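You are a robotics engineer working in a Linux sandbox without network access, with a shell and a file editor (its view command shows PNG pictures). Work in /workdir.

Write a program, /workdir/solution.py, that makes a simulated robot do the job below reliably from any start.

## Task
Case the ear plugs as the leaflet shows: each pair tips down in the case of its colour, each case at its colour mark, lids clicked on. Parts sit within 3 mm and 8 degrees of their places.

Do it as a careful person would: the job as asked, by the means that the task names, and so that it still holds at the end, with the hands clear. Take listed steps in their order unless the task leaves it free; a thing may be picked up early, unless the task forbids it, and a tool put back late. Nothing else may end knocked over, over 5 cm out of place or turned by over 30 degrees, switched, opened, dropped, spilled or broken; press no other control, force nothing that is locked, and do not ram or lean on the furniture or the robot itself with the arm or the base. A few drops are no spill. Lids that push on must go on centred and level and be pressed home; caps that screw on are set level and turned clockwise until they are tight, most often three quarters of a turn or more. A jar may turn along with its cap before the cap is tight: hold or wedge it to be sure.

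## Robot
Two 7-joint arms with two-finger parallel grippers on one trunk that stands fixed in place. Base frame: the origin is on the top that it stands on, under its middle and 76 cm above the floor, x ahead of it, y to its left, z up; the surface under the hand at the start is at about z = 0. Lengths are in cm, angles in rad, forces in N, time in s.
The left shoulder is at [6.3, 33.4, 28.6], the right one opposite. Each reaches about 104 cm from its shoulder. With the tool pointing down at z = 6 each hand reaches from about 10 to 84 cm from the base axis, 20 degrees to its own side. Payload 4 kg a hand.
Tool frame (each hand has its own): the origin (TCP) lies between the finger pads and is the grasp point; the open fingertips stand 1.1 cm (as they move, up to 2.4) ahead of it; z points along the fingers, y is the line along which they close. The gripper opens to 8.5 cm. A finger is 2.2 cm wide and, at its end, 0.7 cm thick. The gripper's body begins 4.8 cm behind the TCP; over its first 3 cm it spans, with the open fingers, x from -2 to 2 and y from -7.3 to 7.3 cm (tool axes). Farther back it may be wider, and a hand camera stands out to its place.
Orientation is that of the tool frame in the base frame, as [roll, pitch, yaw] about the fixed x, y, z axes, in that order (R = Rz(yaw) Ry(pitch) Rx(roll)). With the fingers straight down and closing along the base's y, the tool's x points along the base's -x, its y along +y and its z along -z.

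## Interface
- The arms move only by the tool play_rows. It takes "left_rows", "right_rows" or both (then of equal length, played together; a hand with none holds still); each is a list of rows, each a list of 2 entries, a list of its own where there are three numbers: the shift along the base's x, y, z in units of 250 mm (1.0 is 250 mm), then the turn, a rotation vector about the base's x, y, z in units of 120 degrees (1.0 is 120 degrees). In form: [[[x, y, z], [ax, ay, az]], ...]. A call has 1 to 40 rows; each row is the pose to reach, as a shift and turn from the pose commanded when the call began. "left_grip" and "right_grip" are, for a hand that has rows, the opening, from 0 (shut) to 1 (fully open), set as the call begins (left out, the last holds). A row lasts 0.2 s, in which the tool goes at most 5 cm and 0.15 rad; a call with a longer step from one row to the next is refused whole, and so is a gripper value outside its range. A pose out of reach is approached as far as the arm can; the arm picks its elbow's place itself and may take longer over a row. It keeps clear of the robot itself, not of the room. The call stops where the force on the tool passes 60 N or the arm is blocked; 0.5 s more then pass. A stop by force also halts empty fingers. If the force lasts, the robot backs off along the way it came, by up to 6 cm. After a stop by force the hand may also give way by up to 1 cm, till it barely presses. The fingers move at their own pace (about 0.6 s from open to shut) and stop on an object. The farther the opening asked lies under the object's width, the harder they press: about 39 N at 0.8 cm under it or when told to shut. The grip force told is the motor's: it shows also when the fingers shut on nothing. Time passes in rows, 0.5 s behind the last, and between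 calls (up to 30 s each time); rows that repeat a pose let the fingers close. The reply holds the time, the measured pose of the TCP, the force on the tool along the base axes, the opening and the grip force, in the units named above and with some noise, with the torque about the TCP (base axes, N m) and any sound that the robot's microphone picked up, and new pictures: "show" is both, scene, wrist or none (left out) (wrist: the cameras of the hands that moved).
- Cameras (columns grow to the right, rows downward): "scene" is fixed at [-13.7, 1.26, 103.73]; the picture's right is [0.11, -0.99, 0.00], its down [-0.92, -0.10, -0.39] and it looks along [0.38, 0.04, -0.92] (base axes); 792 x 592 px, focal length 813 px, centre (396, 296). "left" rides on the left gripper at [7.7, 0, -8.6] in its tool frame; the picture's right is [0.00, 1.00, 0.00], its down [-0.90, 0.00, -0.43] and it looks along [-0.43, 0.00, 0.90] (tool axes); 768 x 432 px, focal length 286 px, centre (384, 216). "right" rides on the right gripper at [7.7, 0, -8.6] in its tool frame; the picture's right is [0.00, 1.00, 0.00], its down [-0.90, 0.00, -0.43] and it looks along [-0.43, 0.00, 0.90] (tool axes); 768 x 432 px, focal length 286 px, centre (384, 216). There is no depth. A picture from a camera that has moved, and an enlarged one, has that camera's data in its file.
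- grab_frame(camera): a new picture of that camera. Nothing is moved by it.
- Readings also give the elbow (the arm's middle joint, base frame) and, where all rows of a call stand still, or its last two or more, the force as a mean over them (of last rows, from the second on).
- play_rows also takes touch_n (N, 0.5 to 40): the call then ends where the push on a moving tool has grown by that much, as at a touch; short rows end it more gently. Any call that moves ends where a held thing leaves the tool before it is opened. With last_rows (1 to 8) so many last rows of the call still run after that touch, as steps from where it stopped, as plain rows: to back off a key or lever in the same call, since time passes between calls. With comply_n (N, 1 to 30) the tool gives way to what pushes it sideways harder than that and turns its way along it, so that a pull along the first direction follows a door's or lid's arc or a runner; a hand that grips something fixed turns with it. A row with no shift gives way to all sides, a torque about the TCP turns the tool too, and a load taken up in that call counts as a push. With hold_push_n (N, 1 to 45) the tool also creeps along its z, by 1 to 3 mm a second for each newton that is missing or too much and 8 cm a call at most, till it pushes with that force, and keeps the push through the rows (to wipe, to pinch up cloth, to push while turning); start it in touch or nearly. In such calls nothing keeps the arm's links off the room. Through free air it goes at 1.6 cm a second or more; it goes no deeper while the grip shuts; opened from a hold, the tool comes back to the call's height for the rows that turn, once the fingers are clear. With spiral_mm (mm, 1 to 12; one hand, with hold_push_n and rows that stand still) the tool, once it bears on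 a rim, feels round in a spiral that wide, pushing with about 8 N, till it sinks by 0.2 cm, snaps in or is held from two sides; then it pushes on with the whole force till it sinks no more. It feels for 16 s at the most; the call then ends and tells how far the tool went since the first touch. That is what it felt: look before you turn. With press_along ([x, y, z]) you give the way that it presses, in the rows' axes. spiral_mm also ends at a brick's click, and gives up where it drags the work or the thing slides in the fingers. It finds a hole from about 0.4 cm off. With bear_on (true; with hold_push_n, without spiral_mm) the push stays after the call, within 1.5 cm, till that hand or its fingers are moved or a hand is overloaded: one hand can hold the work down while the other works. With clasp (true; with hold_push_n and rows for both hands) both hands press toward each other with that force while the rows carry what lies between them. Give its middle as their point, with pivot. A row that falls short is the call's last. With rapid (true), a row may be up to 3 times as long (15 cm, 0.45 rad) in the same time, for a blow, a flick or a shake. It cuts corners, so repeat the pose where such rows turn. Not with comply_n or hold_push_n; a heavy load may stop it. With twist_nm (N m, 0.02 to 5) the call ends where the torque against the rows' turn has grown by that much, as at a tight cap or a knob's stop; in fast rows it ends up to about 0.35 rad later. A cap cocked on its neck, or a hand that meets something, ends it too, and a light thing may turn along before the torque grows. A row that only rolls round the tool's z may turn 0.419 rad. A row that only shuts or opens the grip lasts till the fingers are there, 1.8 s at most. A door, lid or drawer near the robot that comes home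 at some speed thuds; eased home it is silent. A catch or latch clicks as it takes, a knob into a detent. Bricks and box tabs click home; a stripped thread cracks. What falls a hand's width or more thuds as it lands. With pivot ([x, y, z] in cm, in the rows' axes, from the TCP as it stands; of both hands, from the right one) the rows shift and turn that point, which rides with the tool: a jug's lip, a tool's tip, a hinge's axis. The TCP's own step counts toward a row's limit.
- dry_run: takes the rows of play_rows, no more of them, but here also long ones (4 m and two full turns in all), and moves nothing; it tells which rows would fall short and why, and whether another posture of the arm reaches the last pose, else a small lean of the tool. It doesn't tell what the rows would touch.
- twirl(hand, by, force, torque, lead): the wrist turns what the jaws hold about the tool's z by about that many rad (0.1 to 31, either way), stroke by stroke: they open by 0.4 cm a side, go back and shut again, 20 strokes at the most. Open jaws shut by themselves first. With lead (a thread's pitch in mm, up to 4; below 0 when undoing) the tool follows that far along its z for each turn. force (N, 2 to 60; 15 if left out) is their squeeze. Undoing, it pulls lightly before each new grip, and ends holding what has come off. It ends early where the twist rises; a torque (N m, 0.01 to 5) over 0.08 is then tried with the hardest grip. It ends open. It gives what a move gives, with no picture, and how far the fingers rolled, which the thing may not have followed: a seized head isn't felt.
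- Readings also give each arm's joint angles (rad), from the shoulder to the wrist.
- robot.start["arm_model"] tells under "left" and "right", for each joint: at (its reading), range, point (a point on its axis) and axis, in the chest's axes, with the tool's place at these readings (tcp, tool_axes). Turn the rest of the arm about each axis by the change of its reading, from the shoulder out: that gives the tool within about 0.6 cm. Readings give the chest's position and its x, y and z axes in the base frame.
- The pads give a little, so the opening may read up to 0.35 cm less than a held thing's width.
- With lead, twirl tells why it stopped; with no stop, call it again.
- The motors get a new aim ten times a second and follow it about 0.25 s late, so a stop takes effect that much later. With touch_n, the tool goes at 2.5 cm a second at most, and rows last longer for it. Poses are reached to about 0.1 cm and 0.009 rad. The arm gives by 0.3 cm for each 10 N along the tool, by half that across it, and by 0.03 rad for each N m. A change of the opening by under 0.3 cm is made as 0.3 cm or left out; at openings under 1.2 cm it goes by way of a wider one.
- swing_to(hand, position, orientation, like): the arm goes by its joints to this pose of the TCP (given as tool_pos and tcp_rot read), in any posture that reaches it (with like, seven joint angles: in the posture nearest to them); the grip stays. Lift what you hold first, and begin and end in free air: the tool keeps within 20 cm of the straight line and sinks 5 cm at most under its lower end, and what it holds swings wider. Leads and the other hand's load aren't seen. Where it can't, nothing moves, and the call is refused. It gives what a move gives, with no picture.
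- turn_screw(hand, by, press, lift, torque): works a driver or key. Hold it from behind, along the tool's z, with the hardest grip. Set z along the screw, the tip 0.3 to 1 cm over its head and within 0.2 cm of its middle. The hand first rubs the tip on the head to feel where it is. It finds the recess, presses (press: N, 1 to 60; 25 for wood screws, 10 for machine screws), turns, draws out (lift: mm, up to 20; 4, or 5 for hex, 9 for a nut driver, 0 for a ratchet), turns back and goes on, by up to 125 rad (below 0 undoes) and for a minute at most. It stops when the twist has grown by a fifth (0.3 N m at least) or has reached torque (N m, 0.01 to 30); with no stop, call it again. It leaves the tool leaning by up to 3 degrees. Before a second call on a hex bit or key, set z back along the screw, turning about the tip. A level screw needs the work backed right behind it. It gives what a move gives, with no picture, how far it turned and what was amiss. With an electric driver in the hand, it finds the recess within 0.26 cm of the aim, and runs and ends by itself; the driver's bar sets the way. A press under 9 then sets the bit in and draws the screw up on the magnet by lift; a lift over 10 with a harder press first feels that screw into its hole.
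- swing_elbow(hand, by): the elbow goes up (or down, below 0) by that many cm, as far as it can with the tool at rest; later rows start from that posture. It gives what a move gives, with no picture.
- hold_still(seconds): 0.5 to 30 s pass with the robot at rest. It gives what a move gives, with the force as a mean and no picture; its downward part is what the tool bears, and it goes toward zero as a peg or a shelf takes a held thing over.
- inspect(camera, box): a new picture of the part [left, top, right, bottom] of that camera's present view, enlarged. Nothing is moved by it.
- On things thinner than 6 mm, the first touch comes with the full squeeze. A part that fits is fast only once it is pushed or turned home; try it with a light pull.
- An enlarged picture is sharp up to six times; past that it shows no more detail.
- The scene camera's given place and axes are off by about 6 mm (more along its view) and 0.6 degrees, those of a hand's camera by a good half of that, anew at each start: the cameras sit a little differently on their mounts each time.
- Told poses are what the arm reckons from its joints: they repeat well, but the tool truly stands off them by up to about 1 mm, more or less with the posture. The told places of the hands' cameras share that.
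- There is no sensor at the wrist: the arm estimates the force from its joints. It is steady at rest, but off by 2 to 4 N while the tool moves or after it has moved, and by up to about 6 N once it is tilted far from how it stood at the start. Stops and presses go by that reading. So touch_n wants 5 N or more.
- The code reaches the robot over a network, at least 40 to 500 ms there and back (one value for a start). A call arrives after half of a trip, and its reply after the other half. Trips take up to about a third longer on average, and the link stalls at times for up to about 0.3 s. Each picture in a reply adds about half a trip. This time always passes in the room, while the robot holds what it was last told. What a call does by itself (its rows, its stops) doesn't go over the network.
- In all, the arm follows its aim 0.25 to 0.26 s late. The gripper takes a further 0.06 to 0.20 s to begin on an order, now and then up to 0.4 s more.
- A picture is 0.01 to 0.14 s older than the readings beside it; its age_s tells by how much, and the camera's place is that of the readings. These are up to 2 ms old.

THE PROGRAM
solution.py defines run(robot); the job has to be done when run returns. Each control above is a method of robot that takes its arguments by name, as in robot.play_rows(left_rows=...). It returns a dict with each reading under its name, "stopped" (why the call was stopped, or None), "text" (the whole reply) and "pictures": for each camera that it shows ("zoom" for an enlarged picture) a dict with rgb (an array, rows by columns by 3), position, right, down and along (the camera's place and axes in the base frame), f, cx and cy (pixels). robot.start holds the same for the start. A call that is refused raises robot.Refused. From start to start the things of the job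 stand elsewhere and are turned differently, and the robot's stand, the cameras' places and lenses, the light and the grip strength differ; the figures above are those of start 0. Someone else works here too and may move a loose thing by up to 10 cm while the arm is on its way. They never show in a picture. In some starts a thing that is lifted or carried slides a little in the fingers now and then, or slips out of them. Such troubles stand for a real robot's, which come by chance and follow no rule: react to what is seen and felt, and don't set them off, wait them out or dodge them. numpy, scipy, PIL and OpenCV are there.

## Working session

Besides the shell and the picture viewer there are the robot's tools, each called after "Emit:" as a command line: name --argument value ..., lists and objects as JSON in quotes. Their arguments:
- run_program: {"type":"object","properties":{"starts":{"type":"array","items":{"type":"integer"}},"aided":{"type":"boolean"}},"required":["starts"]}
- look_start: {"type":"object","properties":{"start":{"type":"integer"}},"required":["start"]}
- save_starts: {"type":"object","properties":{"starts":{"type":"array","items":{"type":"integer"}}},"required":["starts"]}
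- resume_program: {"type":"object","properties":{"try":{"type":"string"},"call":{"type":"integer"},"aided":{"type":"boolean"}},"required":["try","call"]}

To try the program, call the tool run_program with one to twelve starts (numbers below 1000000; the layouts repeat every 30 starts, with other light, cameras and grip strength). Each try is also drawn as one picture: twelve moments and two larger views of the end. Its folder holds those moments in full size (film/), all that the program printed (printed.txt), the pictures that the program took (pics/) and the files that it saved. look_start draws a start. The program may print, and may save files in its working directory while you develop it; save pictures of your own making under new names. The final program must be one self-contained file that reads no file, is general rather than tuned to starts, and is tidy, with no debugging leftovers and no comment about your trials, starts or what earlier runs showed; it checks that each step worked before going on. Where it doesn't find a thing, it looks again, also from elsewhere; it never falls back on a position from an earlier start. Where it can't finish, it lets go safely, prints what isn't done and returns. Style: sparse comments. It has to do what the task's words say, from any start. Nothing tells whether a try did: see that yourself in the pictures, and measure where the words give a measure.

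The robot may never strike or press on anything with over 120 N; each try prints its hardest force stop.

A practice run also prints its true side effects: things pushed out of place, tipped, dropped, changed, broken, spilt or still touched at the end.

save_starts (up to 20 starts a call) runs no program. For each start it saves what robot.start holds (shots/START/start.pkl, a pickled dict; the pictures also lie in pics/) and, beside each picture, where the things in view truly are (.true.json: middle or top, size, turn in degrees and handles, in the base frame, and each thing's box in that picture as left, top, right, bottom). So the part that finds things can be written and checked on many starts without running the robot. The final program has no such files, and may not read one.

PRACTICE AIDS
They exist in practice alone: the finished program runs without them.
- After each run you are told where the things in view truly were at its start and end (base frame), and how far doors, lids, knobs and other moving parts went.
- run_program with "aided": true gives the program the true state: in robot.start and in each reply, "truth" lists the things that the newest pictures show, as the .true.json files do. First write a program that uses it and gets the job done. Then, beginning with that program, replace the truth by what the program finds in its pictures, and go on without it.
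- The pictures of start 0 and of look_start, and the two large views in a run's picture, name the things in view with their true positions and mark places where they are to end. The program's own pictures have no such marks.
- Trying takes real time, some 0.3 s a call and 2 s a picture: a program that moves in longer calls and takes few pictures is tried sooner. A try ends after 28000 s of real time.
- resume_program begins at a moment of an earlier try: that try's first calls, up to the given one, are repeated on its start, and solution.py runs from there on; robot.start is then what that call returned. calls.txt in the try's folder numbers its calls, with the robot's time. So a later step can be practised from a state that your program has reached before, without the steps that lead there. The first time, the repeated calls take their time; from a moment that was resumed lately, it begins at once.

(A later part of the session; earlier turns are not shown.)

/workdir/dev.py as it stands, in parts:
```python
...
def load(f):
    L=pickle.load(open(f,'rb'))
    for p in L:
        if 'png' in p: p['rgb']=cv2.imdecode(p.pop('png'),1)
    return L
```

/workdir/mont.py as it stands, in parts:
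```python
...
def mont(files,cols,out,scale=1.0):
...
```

View /workdir/v/a.png

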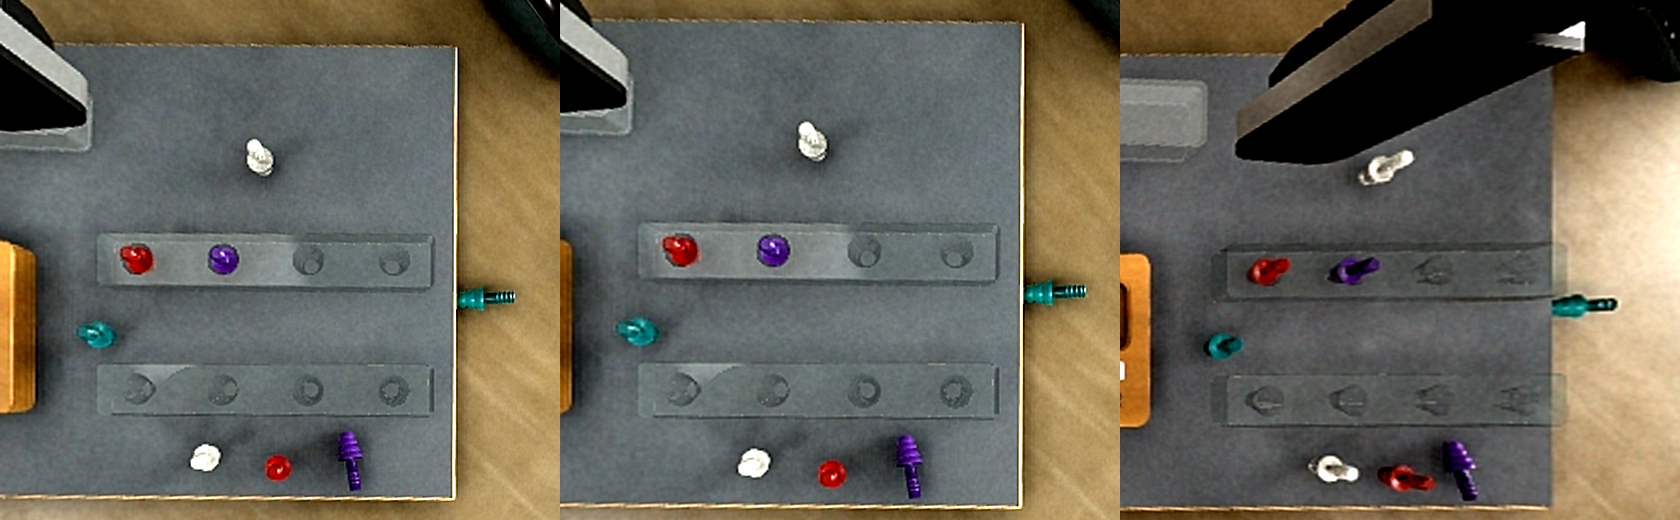

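```bash
cd /workdir && ls && cat src/a_geom.py && cat src/b_arm.py
```

```text
cal1.py
dev.py
exlib.py
mont.py
pics
runs
shots
solution.py
src
start0
tr.py
v
"""Cases the ear plugs: cases into the stand, pairs of plugs into the cases, lids clicked on.

Lengths are in cm, angles in rad. Poses are 4 x 4 matrices in the base frame.
"""
import itertools
from dataclasses import dataclass, field

import cv2
import numpy as np
from scipy import ndimage
from scipy.optimize import least_squares
from scipy.spatial.transform import Rotation

X, Y, Z = np.eye(3)
DOWN = np.diag([-1.0, 1.0, -1.0])
rad = np.radians


class Failed(Exception):
    """A step didn't work; it may be tried again."""


# ---------------------------------------------------------------- geometry

def turn(vector):
    return cv2.Rodrigues(np.asarray(vector, float))[0]


def rotvec(R):
    return Rotation.from_matrix(R).as_rotvec()


def pose(p=(0, 0, 0), R=np.eye(3)):
    T = np.eye(4)
    T[:3, :3], T[:3, 3] = R, p
    return T


def shifted(T, by):
    return pose(T[:3, 3] + by, T[:3, :3])


def inv(T):
    return pose(-T[:3, :3].T @ T[:3, 3], T[:3, :3].T)


def apply(T, points):
    return np.asarray(points) @ T[:3, :3].T + T[:3, 3]


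def norm(v):
    return np.linalg.norm(v, axis=-1)


def unit(v):
    return v / (norm(v)[..., None] + 1e-12)


def swing(a, b):
    """Rotation vector of the least turn that takes direction a to direction b."""
    axis = np.cross(a, b)
    if norm(axis) < 1e-9:
        return np.zeros(3) if a @ b > 0 else np.pi * unit(np.cross(a, (0.6, 0.8, 0.01)))
    return unit(axis) * np.arctan2(norm(axis), a @ b)


def angle(a, b):
    return np.arctan2(norm(np.cross(a, b)), a @ b)


def tool_axes(heading, lean=0.0, side=0.0):
    """Heading 0 has the camera toward the robot; a positive lean raises the camera's side."""
    return turn(Z * heading) @ DOWN @ turn(Y * lean) @ turn(X * side)


# ---------------------------------------------------------------- arms

FULL_OPENING = 8.5
CAMERA_AT = np.array([7.7, 0.0, -8.6])
CAMERA_AXES = np.array([[0.0, 1.0, 0.0], [-0.903, 0.0, -0.43], [-0.43, 0.0, 0.903]])


def fingertip(opening):
    """How far the fingertips stand ahead of the TCP."""
    return np.sqrt(5.75 ** 2 - (opening / 2 - 0.55) ** 2) - 3.3


class Arm:
    def __init__(self, robot, name):
        self.robot, self.name = robot, name
        self.side = 1 if name == "left" else -1
        model = robot.start["arm_model"][name]
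        self.shoulder = np.add(model["point"][1], robot.start["chest position"])
        self.mount = np.eye(4)
        self.calibrated = False
        self.parked = False
        self.read(robot.start)
        self.aim = self.pose.copy()

    def read(self, reply):
        self.reply = reply
        R = Rotation.from_euler("xyz", reply[self.name + "_tcp_rot"]).as_matrix()
        self.pose = pose(reply[self.name + "_tool_pos"], R)
        self.force = np.array(reply[self.name + "_contact_force"])
        self.opening = reply[self.name + "_grip_width"]
        self.roll = reply[self.name + "_joint angles"][6]

    def bearing(self, p):
        return np.arctan2(p[1] - self.shoulder[1], p[0] - self.shoulder[0])

    def split(self, T, roll=0.0):
        """Position, heading and lean of a pose. The heading is wound as the last joint allows."""
        lean = swing(-Z, T[:3, 2])
        flat = turn(-lean) @ T[:3, :3] @ DOWN
        heading = np.arctan2(flat[1, 0], flat[0, 0])
        middle = self.bearing(T[:3, 3] - 25 * T[:3, 2]) - np.pi - self.side * roll
        heading += 2 * np.pi * np.round((middle - heading) / (2 * np.pi))
        return np.r_[T[:3, 3], heading, lean]

    def wrist_roll(self, T):
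        """About how far from the middle of its range the last joint stands at this pose."""
        return abs(self.split(T)[3] + np.pi - self.bearing(T[:3, 3] - 25 * T[:3, 2]))

    def path(self, poses, step=4.0, turn_step=0.12):
        """Poses, a row apart, from the present aim through the given ones."""
        rows, a = [], self.split(self.aim, self.roll)
        for T in poses:
            b = self.split(T)
            d = b - a
            if norm(d[4:]) < 0.5 and abs(abs(d[3]) - 2 * np.pi) < 0.3:
                d[3] -= np.sign(d[3]) * 2 * np.pi
            n = int(np.ceil(max(norm(d[:3]) / step, (abs(d[3]) + norm(d[4:])) / turn_step, 1)))
            for k in range(1, n + 1):
                q = a + d * k / n
                rows.append(pose(q[:3], turn(q[4:]) @ tool_axes(q[3])))
            a = a + d
        return rows

    def rows(self, poses):
        return [[((T[:3, 3] - self.aim[:3, 3]) / 25).tolist(),
                 (rotvec(T[:3, :3] @ self.aim[:3, :3].T) / rad(120)).tolist()] for T in poses]

    def play(self, poses, opening=None, **options):
        if opening is not None:
            options[self.name + "_grip"] = float(np.clip(opening / FULL_OPENING, 0, 1))
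        self.read(self.robot.play_rows(**{self.name + "_rows": self.rows(poses)}, **options))
        stopped = bool(self.reply["stopped"])
        self.aim = self.pose.copy() if stopped else poses[-1]
        return not stopped

    def move(self, *poses, step=4.0, opening=None, settle=1, **options):
        """Goes through the poses; false if the arm was stopped on the way."""
        rows = self.path(poses, step)
        rows += rows[-1:] * settle
        while rows:
            n = 1
            while n < min(len(rows), 40) and norm(self.rows([rows[n]])[0][1] * np.array(rad(120))) < 2.9:
                n += 1
            if not self.play(rows[:n], opening, **options):
                return False
            rows, opening = rows[n:], None
        return True

    def grip(self, opening):
        self.play([self.aim], opening)

    def park(self):
        """Swings the hand high up and out to its own side, out of the other arm's way."""
        if self.parked:
            return
        here = self.aim[:3, 3]
        start, end = self.bearing(here), self.side * np.pi / 2
        poses = [shifted(self.aim, Z * max(0, 30 - here[2]))]
        for a in np.linspace(start, end, 6):
            p = self.shoulder + 31 * np.array([np.cos(a), np.sin(a), 0])
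            poses.append(pose((p[0], p[1], 51), tool_axes(a - np.pi * 0.75)))
        self.move(*poses, settle=0)
        self.parked = True

    def unpark(self, toward):
        if not self.parked:
            return
        poses = []
        for a in np.linspace(self.side * np.pi / 2, self.bearing(toward), 6)[1:]:
            p = self.shoulder + 31 * np.array([np.cos(a), np.sin(a), 0])
            poses.append(pose((p[0], p[1], 51), tool_axes(a - np.pi * 0.75)))
        self.move(*poses, settle=0)
        self.parked = False
```

```bash
cd /workdir && cat src/x_collect.py && cat dev.py && cat cal1.py && cat tr.py mont.py && nproc && free -g
```

```text
import pickle
def run(robot):
    L,Rr=Arm(robot,'left'),Arm(robot,'right')
    log=[]; out=open('out.txt','w')
    def pr(*a): print(*a,file=out,flush=True)
    seen={}
    def pic(arm,name,box=None):
        r=robot.grab_frame(camera=arm.name) if box is None else robot.inspect(camera=arm.name,box=box)
        p=dict(list(r['pictures'].values())[0]); p.update(name=name,hand=arm.name,tool=arm.pose.copy(),opening=arm.opening,truth=r.get('truth'),box=box)
        log.append(p); return p
    def go(arm,*T,**k):
        ok=arm.move(*T,**k); e=inv(T[-1])@arm.pose
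        extra=[l[:150] for l in arm.reply['text'].split('\n') if not l.startswith(('left','right','chest','time','truth','head'))]
        if not ok or extra or norm(e[:3,3])>.25 or norm(rotvec(e[:3,:3]))>.03: pr('!!',arm.name,T[-1][:3,3].round(1),arm.pose[:3,3],arm.reply[arm.name+'_joint angles'],extra)
    def P(x,y,z,h,l=0,s=0): return pose((x,y,z),tool_axes(rad(h),rad(l),rad(s)))
    def things(name):
        out=[]
        for p in log[::-1]:
            for t in p['truth'] or []:
                if t['name']==name and not any(norm(np.subtract(o['centre'],t['centre']))<.8 for o in out): out.append(t)
        return out
    def test(arm,t,kind):
        c=np.array(t['centre']); h=t['yaw'] if kind!='plug' else 90
        if kind!='plug': h=min((h+k*180 for k in range(-3,3)),key=lambda a:abs(a+(100 if kind=='case' else 0)))
        z=c[2]+(2.15 if kind=='case' else 1.9 if kind=='lid' else 3.04); w=2 if kind=='plug' else 4.6
        go(arm,P(27,np.clip(c[1],-15,15),13,h),P(c[0],c[1],13,h),P(c[0],c[1],z+4,h),opening=w)
        def rel(tag):
            p=pic(arm,kind+tag,[256,190,512,334])
            ts=[u for u in p['truth'] if u['name']==t['name']]
            if not ts: pr('   ',tag,'none',arm.opening); return None
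            u=min(ts,key=lambda u:norm(apply(inv(arm.pose),u['centre'])-[0,0,2.5]))
            pr('   ',kind,tag,apply(inv(arm.pose),u['centre']).round(1),u['tilt'],u['yaw'],'w',arm.opening,arm.reply[arm.name+'_grasp_force'],u['centre']); return u
        u=rel('hover')
        if u is None or norm(np.subtract(u['centre'],c))>.3: pr('MOVED',c); return
        go(arm,P(c[0],c[1],z,h),step=1.5); arm.grip(0)
        go(arm,P(c[0],c[1],z+5,h),step=2); rel('lift')
        go(arm,P(c[0],c[1],z+7,h),P(27,0,z+7,h-20)); rel('carry')
        go(arm,P(c[0],c[1],z+7,h),P(c[0],c[1],z+2,h)); rel('back')
        go(arm,P(c[0],c[1],z+.05,h),step=.5,touch_n=10); arm.grip(w); go(arm,P(c[0],c[1],13,h),P(27,np.clip(c[1],-15,15),13,h))
    L.park()
    go(Rr,P(27,0,30,-90))
    for k,T in enumerate([P(27,-10,21,-90,10),P(27,5,21,-90,10),P(27,19,21,-90,10),P(27,33,21,-90,10),P(28,0,15,0,0),P(24,0,15,-180,10)]):
        go(Rr,T); pic(Rr,f'sv{k}')
    cs=[t for t in things('sample case') if t['tilt']==0 and t['centre'][0]>22 and t['centre'][1]<33]
    for t in cs[:2]: test(Rr,t,'case')
    Rr.grip(8.5); Rr.park(); L.unpark([27,0,0]); go(L,P(27,5,30,90))
    for k,T in enumerate([P(27,5,21,90,10),P(27,-10,21,90,10),P(27,-24,21,90,10),P(27,-38,21,90,10),P(28,0,15,0,0),P(24,0,15,-180,10)]):
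        go(L,T); pic(L,f'sv{k}')
    ps=[t for t in things('sample ear plug') if t['tilt']==0 and t['centre'][0]>22]
    ps=[t for t in ps if sum(norm(np.subtract(t['centre'],u['centre']))<3.5 for u in things('sample ear plug'))==1]
    for t in ps[:3]: test(L,t,'plug')
    ls=[t for t in things('sample case lid') if t['tilt']==0]
    for t in sorted(ls,key=lambda t:t['centre'][0])[:2]: test(L,t,'lid')
    for p in log: p['png']=cv2.imencode('.png',p.pop('rgb'))[1]
    pickle.dump(log,open('log.pkl','wb'))
import numpy as np, cv2, pickle
from mont import mont
def cam(p): return np.array([p['right'],p['down'],p['along']],float),np.array(p['position'],float)
def proj(p,X):
    R,c=cam(p); v=(np.asarray(X)-c)@R.T
    return v[...,:2]/v[...,2:]*p['f']+[p['cx']-.5,p['cy']-.5]
def ortho(p,x0,x1,y0,y1,z,s):
    xs=np.arange(x1,x0,-1/s); ys=np.arange(y1,y0,-1/s)
    G=np.stack(np.broadcast_arrays(xs[:,None],ys[None,:],z),-1)
    u=proj(p,G).astype(np.float32)
    return cv2.remap(p['rgb'],u[...,0],u[...,1],cv2.INTER_CUBIC)
from scipy.spatial.transform import Rotation as Ro
def fix(p,dr=(.0078,.0069,0),dt=(-.334,.07,-.157)):
    R,c=cam(p); p=dict(p); p['position']=c+R.T@dt; R=Ro.from_rotvec(dr).as_matrix().T@R
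    p['right'],p['down'],p['along']=R; return p
def ray(p,u,v):
    R,c=cam(p); return c,np.array([(u+.5-p['cx'])/p['f'],(v+.5-p['cy'])/p['f'],1])@R
def hit(p,u,v,n,d):
    c,r=ray(p,u,v); n=np.array(n,float); return c+r*(d-n@c)/(n@r)
def load(f):
    L=pickle.load(open(f,'rb'))
    for p in L:
        if 'png' in p: p['rgb']=cv2.imdecode(p.pop('png'),1)
    return L
from dev import *
from scipy.spatial.transform import Rotation as Ro
from scipy.optimize import least_squares
from scipy.ndimage import map_coordinates
import sys
L=pickle.load(open(sys.argv[1],'rb'))
V=[p for p in L if p['name'].startswith('cal')]
def rrect(a,b,r,n=(14,6)):
    P=[];T=[]
    for s in(1,-1):
        for t in np.linspace(-1,1,n[0]): P.append([t*(a-r-.05),s*b]);T.append([1,0])
        for t in np.linspace(-1,1,n[1]): P.append([s*a,t*(b-r-.02)]);T.append([0,1])
    return np.array(P),np.array(T,float)
names='x y z yaw dr dr dr dt dt dt pitch mw mh mx W H f k1'.split()
p0=np.array([29.3,0,3.1,0, 0,0,0,0,0,0, 6.2,2.5,.45,-1.5,13.1,4.2,0,0])
def model(p):
    Ps=[];Ts=[]
    for k in range(4):
        P,T=rrect(p[11],p[12],.2,(14,3)); Ps.append(P+[(k-1.5)*p[10],p[13]]);Ts.append(T)
    P,T=rrect(p[14],p[15],.6,(40,14)); Ps.append(P);Ts.append(T)
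    P=np.vstack(Ps)[:,::-1];T=np.vstack(Ts)[:,::-1]
    c,s=np.cos(p[3]),np.sin(p[3]);M=np.array([[c,s],[-s,c]])
    return np.c_[P@M+p[:2],np.full(len(P),p[2])],np.c_[T@M,np.zeros(len(P))]
def pr(v,p,X):
    R,c=cam(v); q=((X-c)@R.T-p[7:10])@Ro.from_rotvec(p[4:7]).as_matrix()
    u=q[:,:2]/q[:,2:]; u=u*(1+p[16]+p[17]*(u**2).sum(1,keepdims=True))
    return u*v['f']+[v['cx']-.5,v['cy']-.5]
def match(v,p,rad):
    P,T=model(p);u=pr(v,p,P);t=pr(v,p,P+.01*T)-u;t/=np.linalg.norm(t,axis=1,keepdims=True);n=t[:,::-1]*[1,-1]
    s=np.arange(-rad-1,rad+1.01,.25)
    G=(u[:,None]+s[None,:,None]*n[:,None]).astype(np.float32)
    im=cv2.GaussianBlur(v['rgb'].astype(np.float32),(0,0),.8)
    I=np.stack([map_coordinates(im[...,c],[G[...,1],G[...,0]],order=1) for c in range(3)],-1)
    g=np.linalg.norm(I[:,4:]-I[:,:-4],axis=2); ss=s[2:-2]
    g=cv2.GaussianBlur(g,(9,1),1.5)
    k=g[:,1:-1].argmax(1)+1;i=np.arange(len(k))
    a,b,c=g[i,k-1],g[i,k],g[i,k+1]
    d=ss[k]+.25*np.clip(.5*(a-c)/(a-2*b+c-1e-9),-1,1)
    ok=(b>8)&(u[:,0]>8)&(u[:,0]<760)&(u[:,1]>8)&(u[:,1]<424)&(I.max(2).min(1)>60)&~((u[:,1]>255)&(abs(abs(u[:,0]-384)-160)<70))
    cpos=cam(v)[1]
    out=np.arange(len(P))>=136
    side=np.where(abs(T[:,1])>.7,(P[:,0]-p[0])*(cpos[0]-P[:,0]),(P[:,1]-p[1])*(cpos[1]-P[:,1]))
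    ok&=~(out&(side>0))
    return ok,n,u+d[:,None]*n
for free in ([0,1,2,3,4,5,6,7,8,9,13],list(range(16)),list(range(18))):
  p=p0.copy() if len(free)<12 else p
  for rad in (6,4,2,1.5,1.5):
    M=[match(v,p,rad) for v in V]
    def res(z):
        q=p.copy();q[free]=z;P,_=model(q)
        return np.concatenate([((pr(v,q,P)-m[2])*m[1]).sum(1)[m[0]] for v,m in zip(V,M)])
    o=least_squares(res,p[free],loss='cauchy',f_scale=rad/4);p[free]=o.x
  print({n+str(i):round(float(x),4) for i,(n,x) in enumerate(zip(names,p))},'med',np.median(abs(o.fun)),len(o.fun))
  P,_=model(p)
  print([round(float(np.median(abs(((pr(v,p,P)-m[2])*m[1]).sum(1)[m[0]]))),2) for v,m in zip(V,M)])
import json,pickle,numpy as np
def truth(s):
    out=[]
    for c in ('scene','right','left'):
        try: t=json.load(open(f'shots/{s}/pics/000_{c}.true.json'))['things']
        except Exception as e: continue
        for x in t:
            if not any(o['centre']==x['centre'] for o in out): out.append(x)
    return out
if __name__=='__main__':
  names=set()
  for s in range(30):
    T=truth(s)
    st=pickle.load(open(f'shots/{s}/start.pkl','rb'))
    print(s,'L',st['left_tool_pos'],'R',st['right_tool_pos'],'f',[round(p['f']) for p in st['pictures'].values()],[p['rgb'].shape[:2] for p in st['pictures'].values()], st['chest position'])
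    for n in ('sample case','sample ear plug','sample case lid'):
        print('   ',n[7:],' '.join(f"({x['centre'][0]},{x['centre'][1]},{x['centre'][2]}" + (f" T{x['tilt']} y{x['yaw']:.0f}" if x['tilt'] else '')+")" for x in T if x['name']==n))
    names|={x['name'] for x in T}
  print(names)
import sys,cv2,numpy as np
def mont(files,cols,out,scale=1.0):
    ims=[cv2.imread(f) if isinstance(f,str) else f for f in files]
    ims=[cv2.resize(i,None,fx=scale,fy=scale,interpolation=cv2.INTER_AREA if scale<1 else cv2.INTER_CUBIC) for i in ims]
    h=max(i.shape[0] for i in ims);w=max(i.shape[1] for i in ims)
    rows=(len(ims)+cols-1)//cols
    M=np.zeros((rows*h,cols*w,3),np.uint8)
    for k,i in enumerate(ims):
        r,c=divmod(k,cols);M[r*h:r*h+i.shape[0],c*w:c*w+i.shape[1]]=i
    cv2.imwrite(out,M)
if __name__=='__main__':
    mont(sys.argv[4:],int(sys.argv[2]),sys.argv[1],float(sys.argv[3]))
2
               total        used        free      shared  buff/cache   available
Mem:               3           0           3           0           0           3
Swap:              0           0           0
```

View /workdir/start0/pics/000_scene.png

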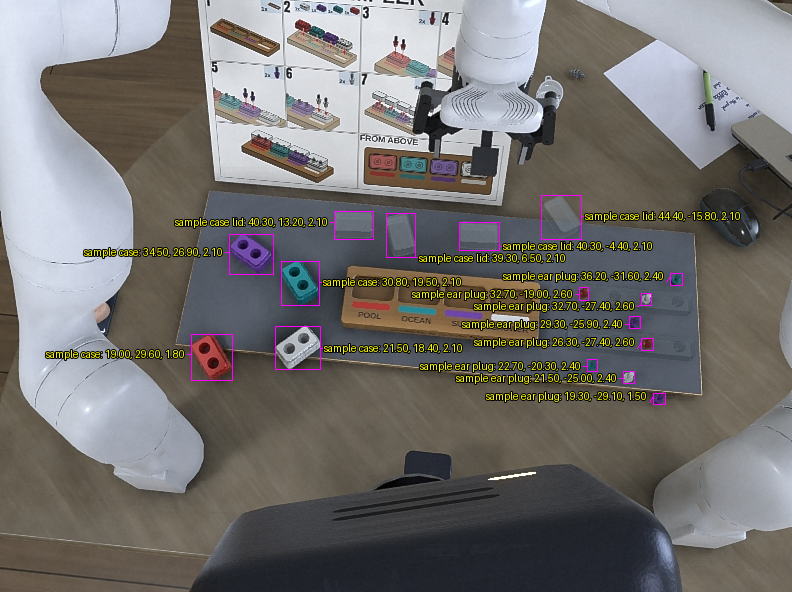

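```bash
cd /workdir && python3 -c "
from dev import *
L=load('runs/010_start23/log.pkl')
print([(p['hand'][0],p['name']) for p in L])
mont([p['rgb'][...,::-1] for p in L if p['name'].startswith('sv')],3,'v/m.png',0.8)
print(L[0]['truth'][:3])
"; ls runs; cat runs/010_start23/calls.txt | tail -3
```

```text
[('r', 'sv0'), ('r', 'sv1'), ('r', 'sv2'), ('r', 'sv3'), ('r', 'sv4'), ('r', 'sv5'), ('r', 'casehover'), ('r', 'caselift'), ('r', 'casecarry'), ('r', 'caseback'), ('r', 'casehover'), ('r', 'caselift'), ('r', 'casecarry'), ('r', 'caseback'), ('l', 'sv0'), ('l', 'sv1'), ('l', 'sv2'), ('l', 'sv3'), ('l', 'sv4'), ('l', 'sv5'), ('l', 'plughover'), ('l', 'pluglift'), ('l', 'plugcarry'), ('l', 'plugback'), ('l', 'plughover'), ('l', 'pluglift'), ('l', 'plugcarry'), ('l', 'plugback'), ('l', 'plughover'), ('l', 'pluglift'), ('l', 'plugcarry'), ('l', 'plugback'), ('l', 'lidhover'), ('l', 'lidlift'), ('l', 'lidcarry'), ('l', 'lidback'), ('l', 'lidhover'), ('l', 'lidlift'), ('l', 'lidcarry'), ('l', 'lidback')]
[{'name': 'sample case', 'centre': [25.2, 33.0, 2.1], 'size': [5.4, 3.2, 2.3], 'yaw': -83.0, 'tilt': 0, 'foot_top_z': [0.9, 3.2]}, {'name': 'sample ear plug', 'centre': [22.4, -25.9, 2.4], 'size': [1.2, 1.2, 3.0], 'yaw': 110.0, 'tilt': 0, 'foot_top_z': [0.9, 3.9]}, {'name': 'sample ear plug', 'centre': [32.7, -19.0, 2.6], 'size': [1.2, 1.2, 3.0], 'yaw': -90.0, 'tilt': 0, 'foot_top_z': [1.1, 4.1]}]
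002_start1
004_start0
005_start0
006_start0
007_start0
008_start0
009_start14
009_start17
010_start12
010_start15
010_start18
010_start23
010_start27
010_start28
010_start4
010_start7
123 192.6 s play_rows
124 193.8 s play_rows
125 196.0 s play_rows
```

View /workdir/v/m.png

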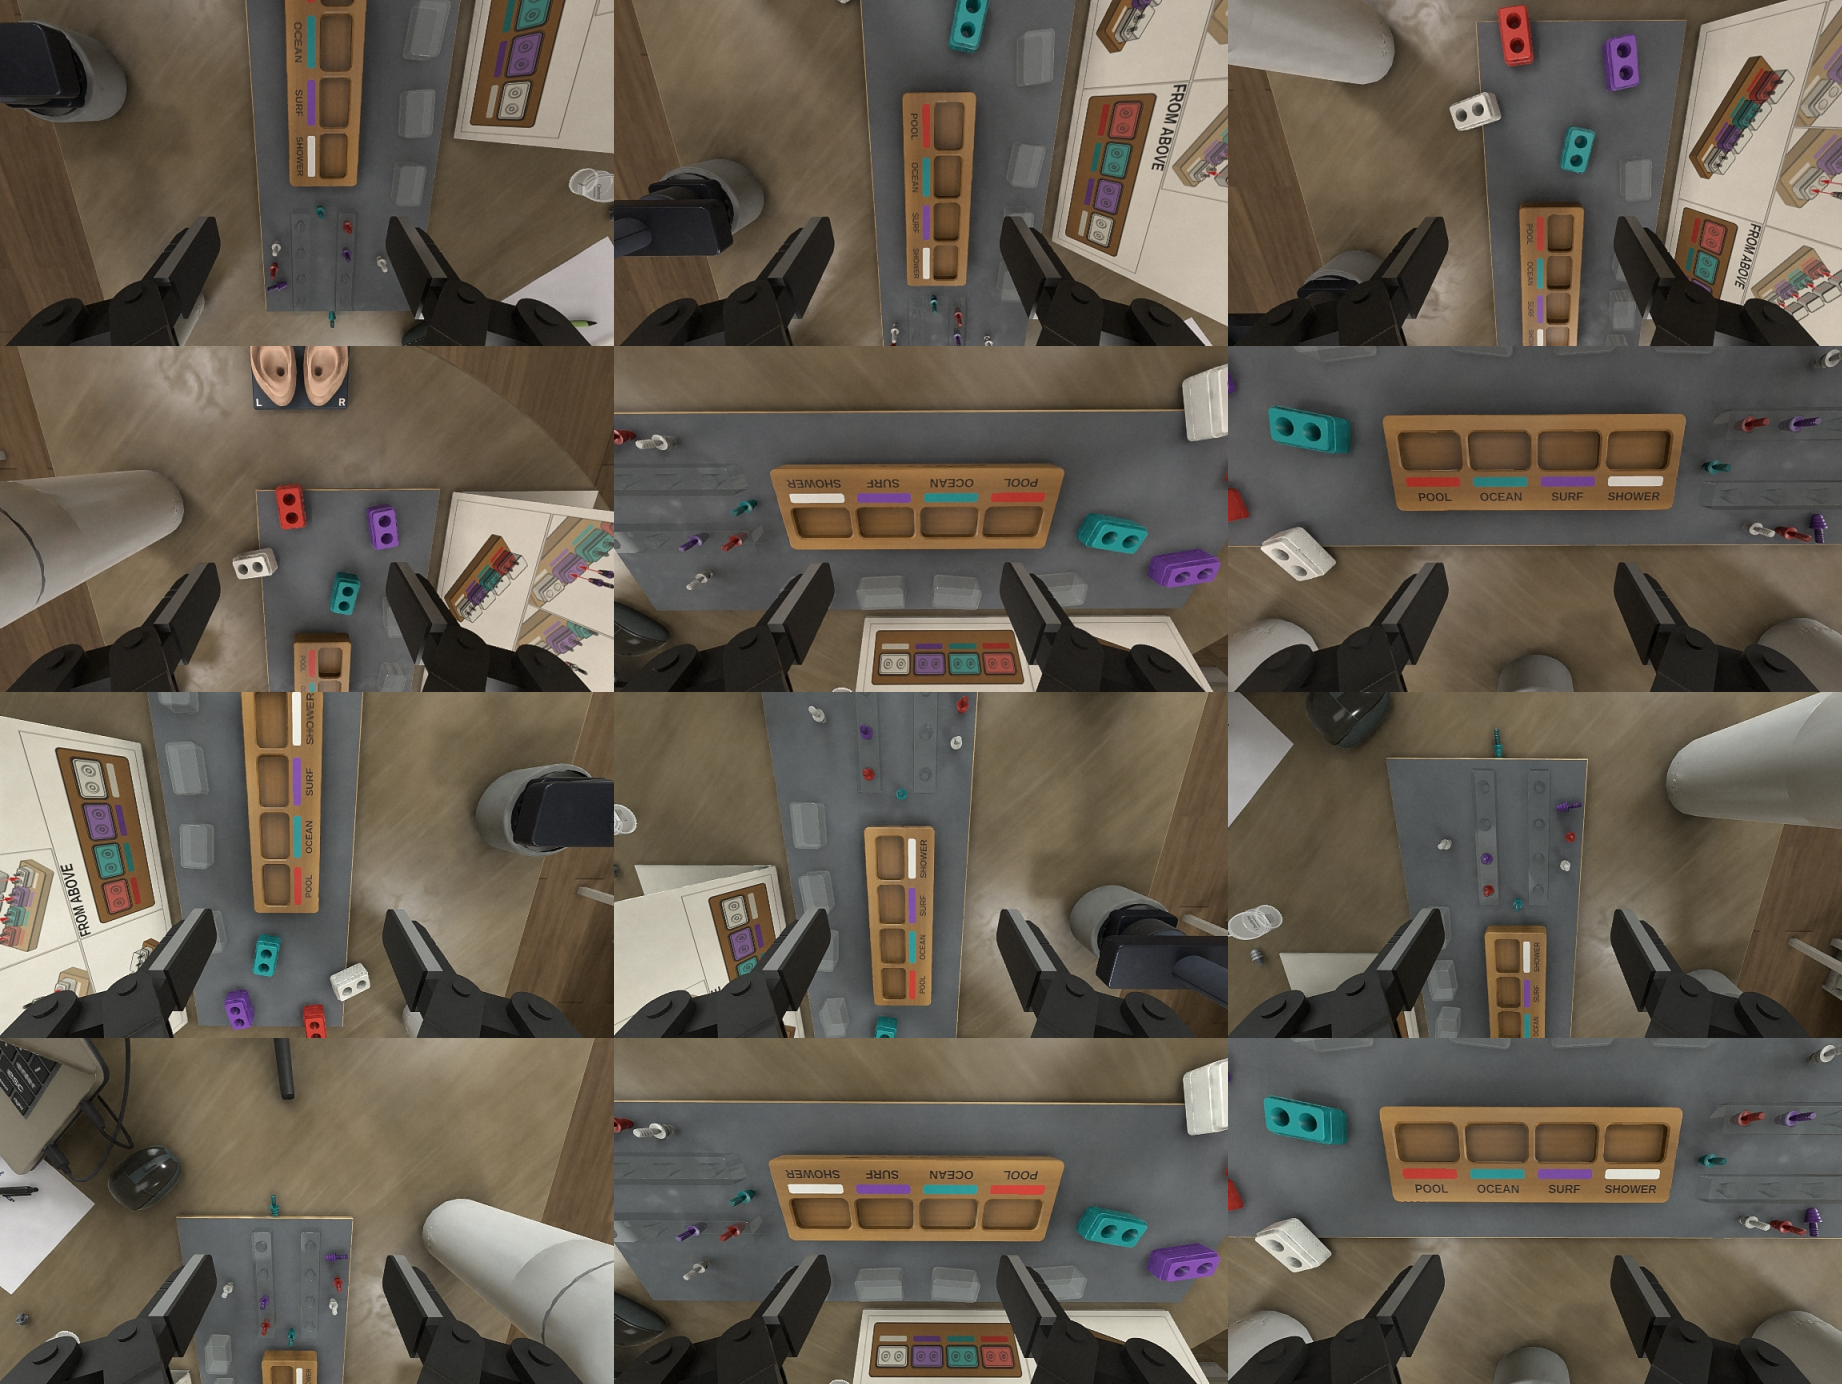

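```bash
cd /workdir && python3 -c "
from dev import *
L=load('runs/010_start23/log.pkl')
S=[p for p in L if not p['name'].startswith('sv')]
S=[S[i] for i in (0,1,2,8,9,10,12,13,14,20,21,22)]
mont([p['rgb'][...,::-1] for p in S],3,'v/m.png',0.7)
"
```

```text
(no output)
```

View /workdir/v/m.png

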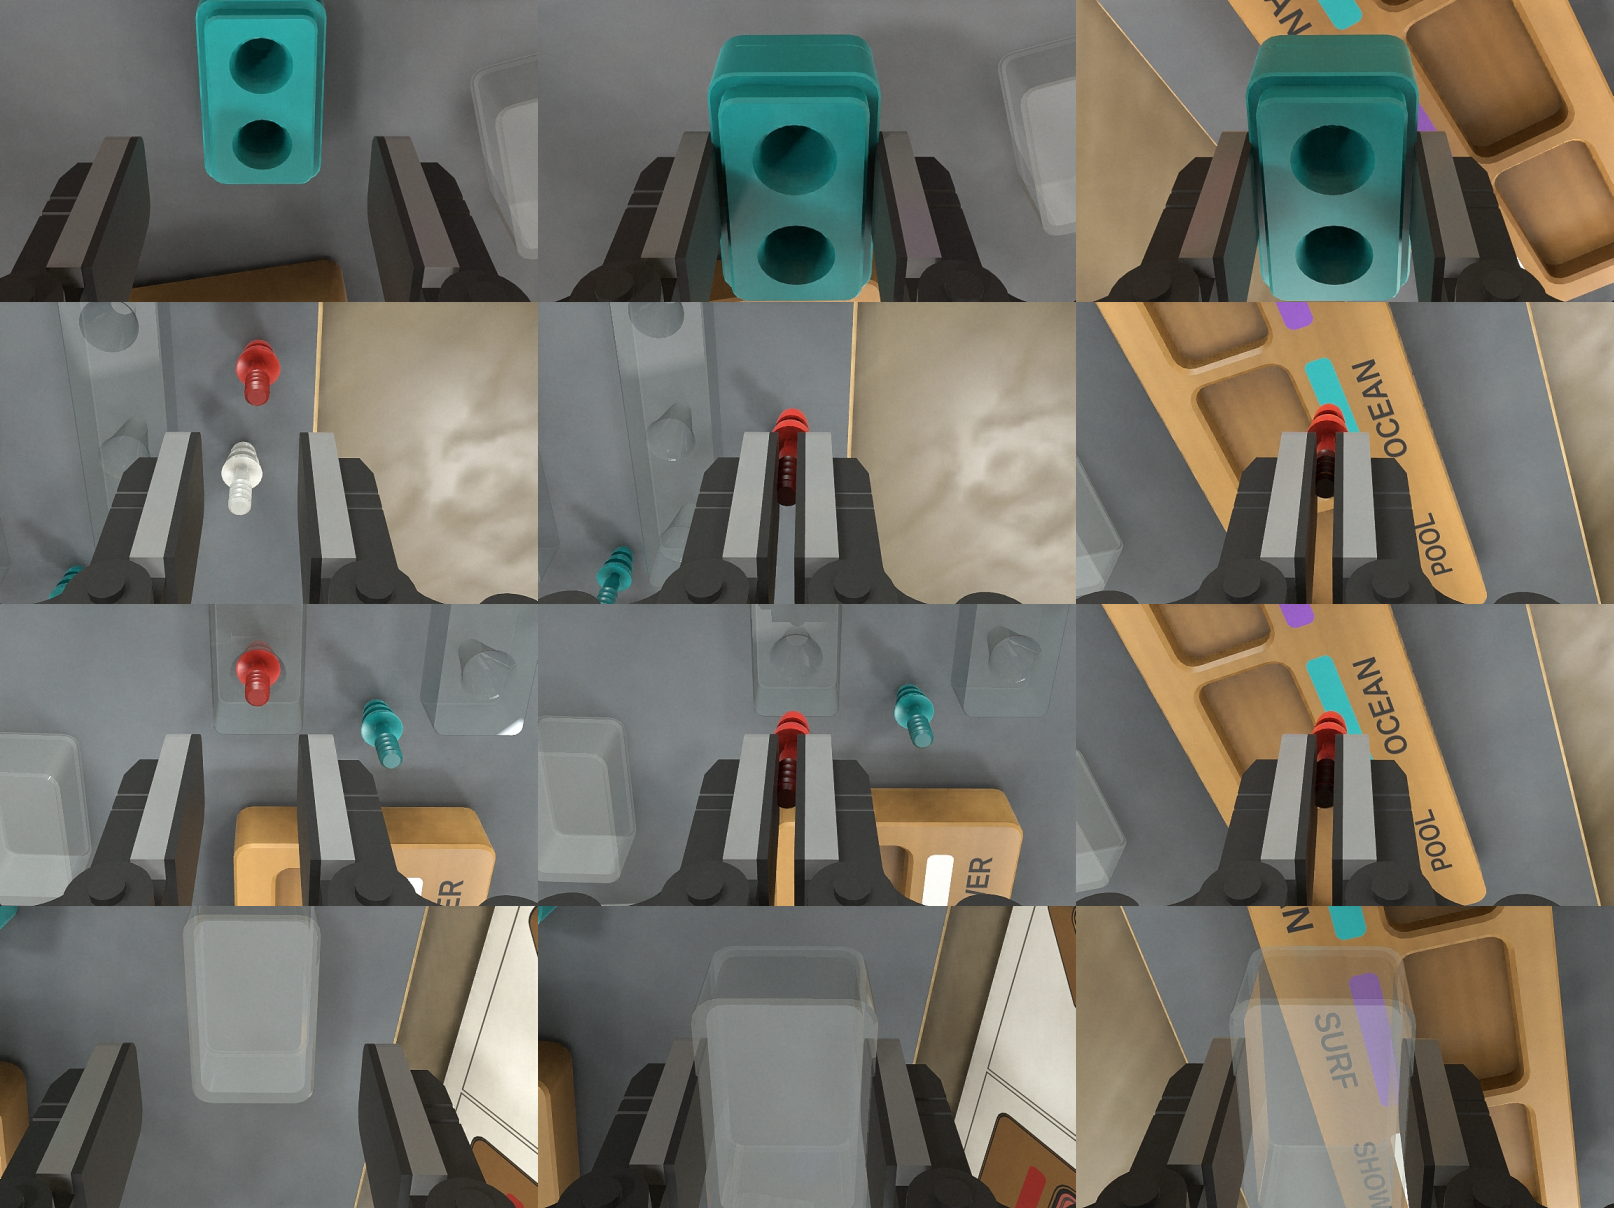

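```bash
cd /workdir && python3 - <<'E'
from dev import *
import json,collections
L=load('runs/010_start23/log.pkl')
print({t['name'] for p in L for t in p['truth'] or []})
p=L[0]; print({k:v for k,v in p.items() if k not in('rgb','truth','tool')})
t=json.load(open('shots/0/pics/000_scene.true.json')); print(t.keys()); print([x for x in t['things'] if not x['name'].startswith('sample c') and 'plug' not in x['name']])
E
ls runs/008_start0 runs/008_start0/pics | head -60; ls v | head -80
```

```text
{'sample stand', 'sample ear plug', 'sample case lid', 'sampler leaflet', 'sample case', 'demonstration ear block', 'grey parts board'}
{'position': array([26.91, -3.99, 30.97]), 'right': array([ 1.    , -0.0033,  0.0021]), 'down': array([-0.0036, -0.9646,  0.2634]), 'along': array([ 0.0011, -0.2634, -0.9646]), 'f': 285.5, 'cx': 384.0, 'cy': 216.0, 'age_s': 0.035, 'name': 'sv0', 'hand': 'right', 'opening': 8.53, 'box': None}
dict_keys(['time_s', 'things'])
[]
runs/008_start0:
calls.txt
film
film.png
log.pkl
out.txt
pics
printed.txt
solution.py

runs/008_start0/pics:
000_left.json
000_left.png
000_right.json
000_right.png
000_scene.json
000_scene.png
015_right.json
015_right.png
027_right.json
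027_right.png
039_right.json
039_right.png
040_zoom.json
040_zoom.png
049_zoom.json
049_zoom.png
056_right.json
056_right.png
060_right.json
060_right.png
065_right.json
065_right.png
069_right.json
069_right.png
070_zoom.json
070_zoom.png
083_right.json
083_right.png
086_zoom.json
086_zoom.png
a.png
b.png
m.png
```

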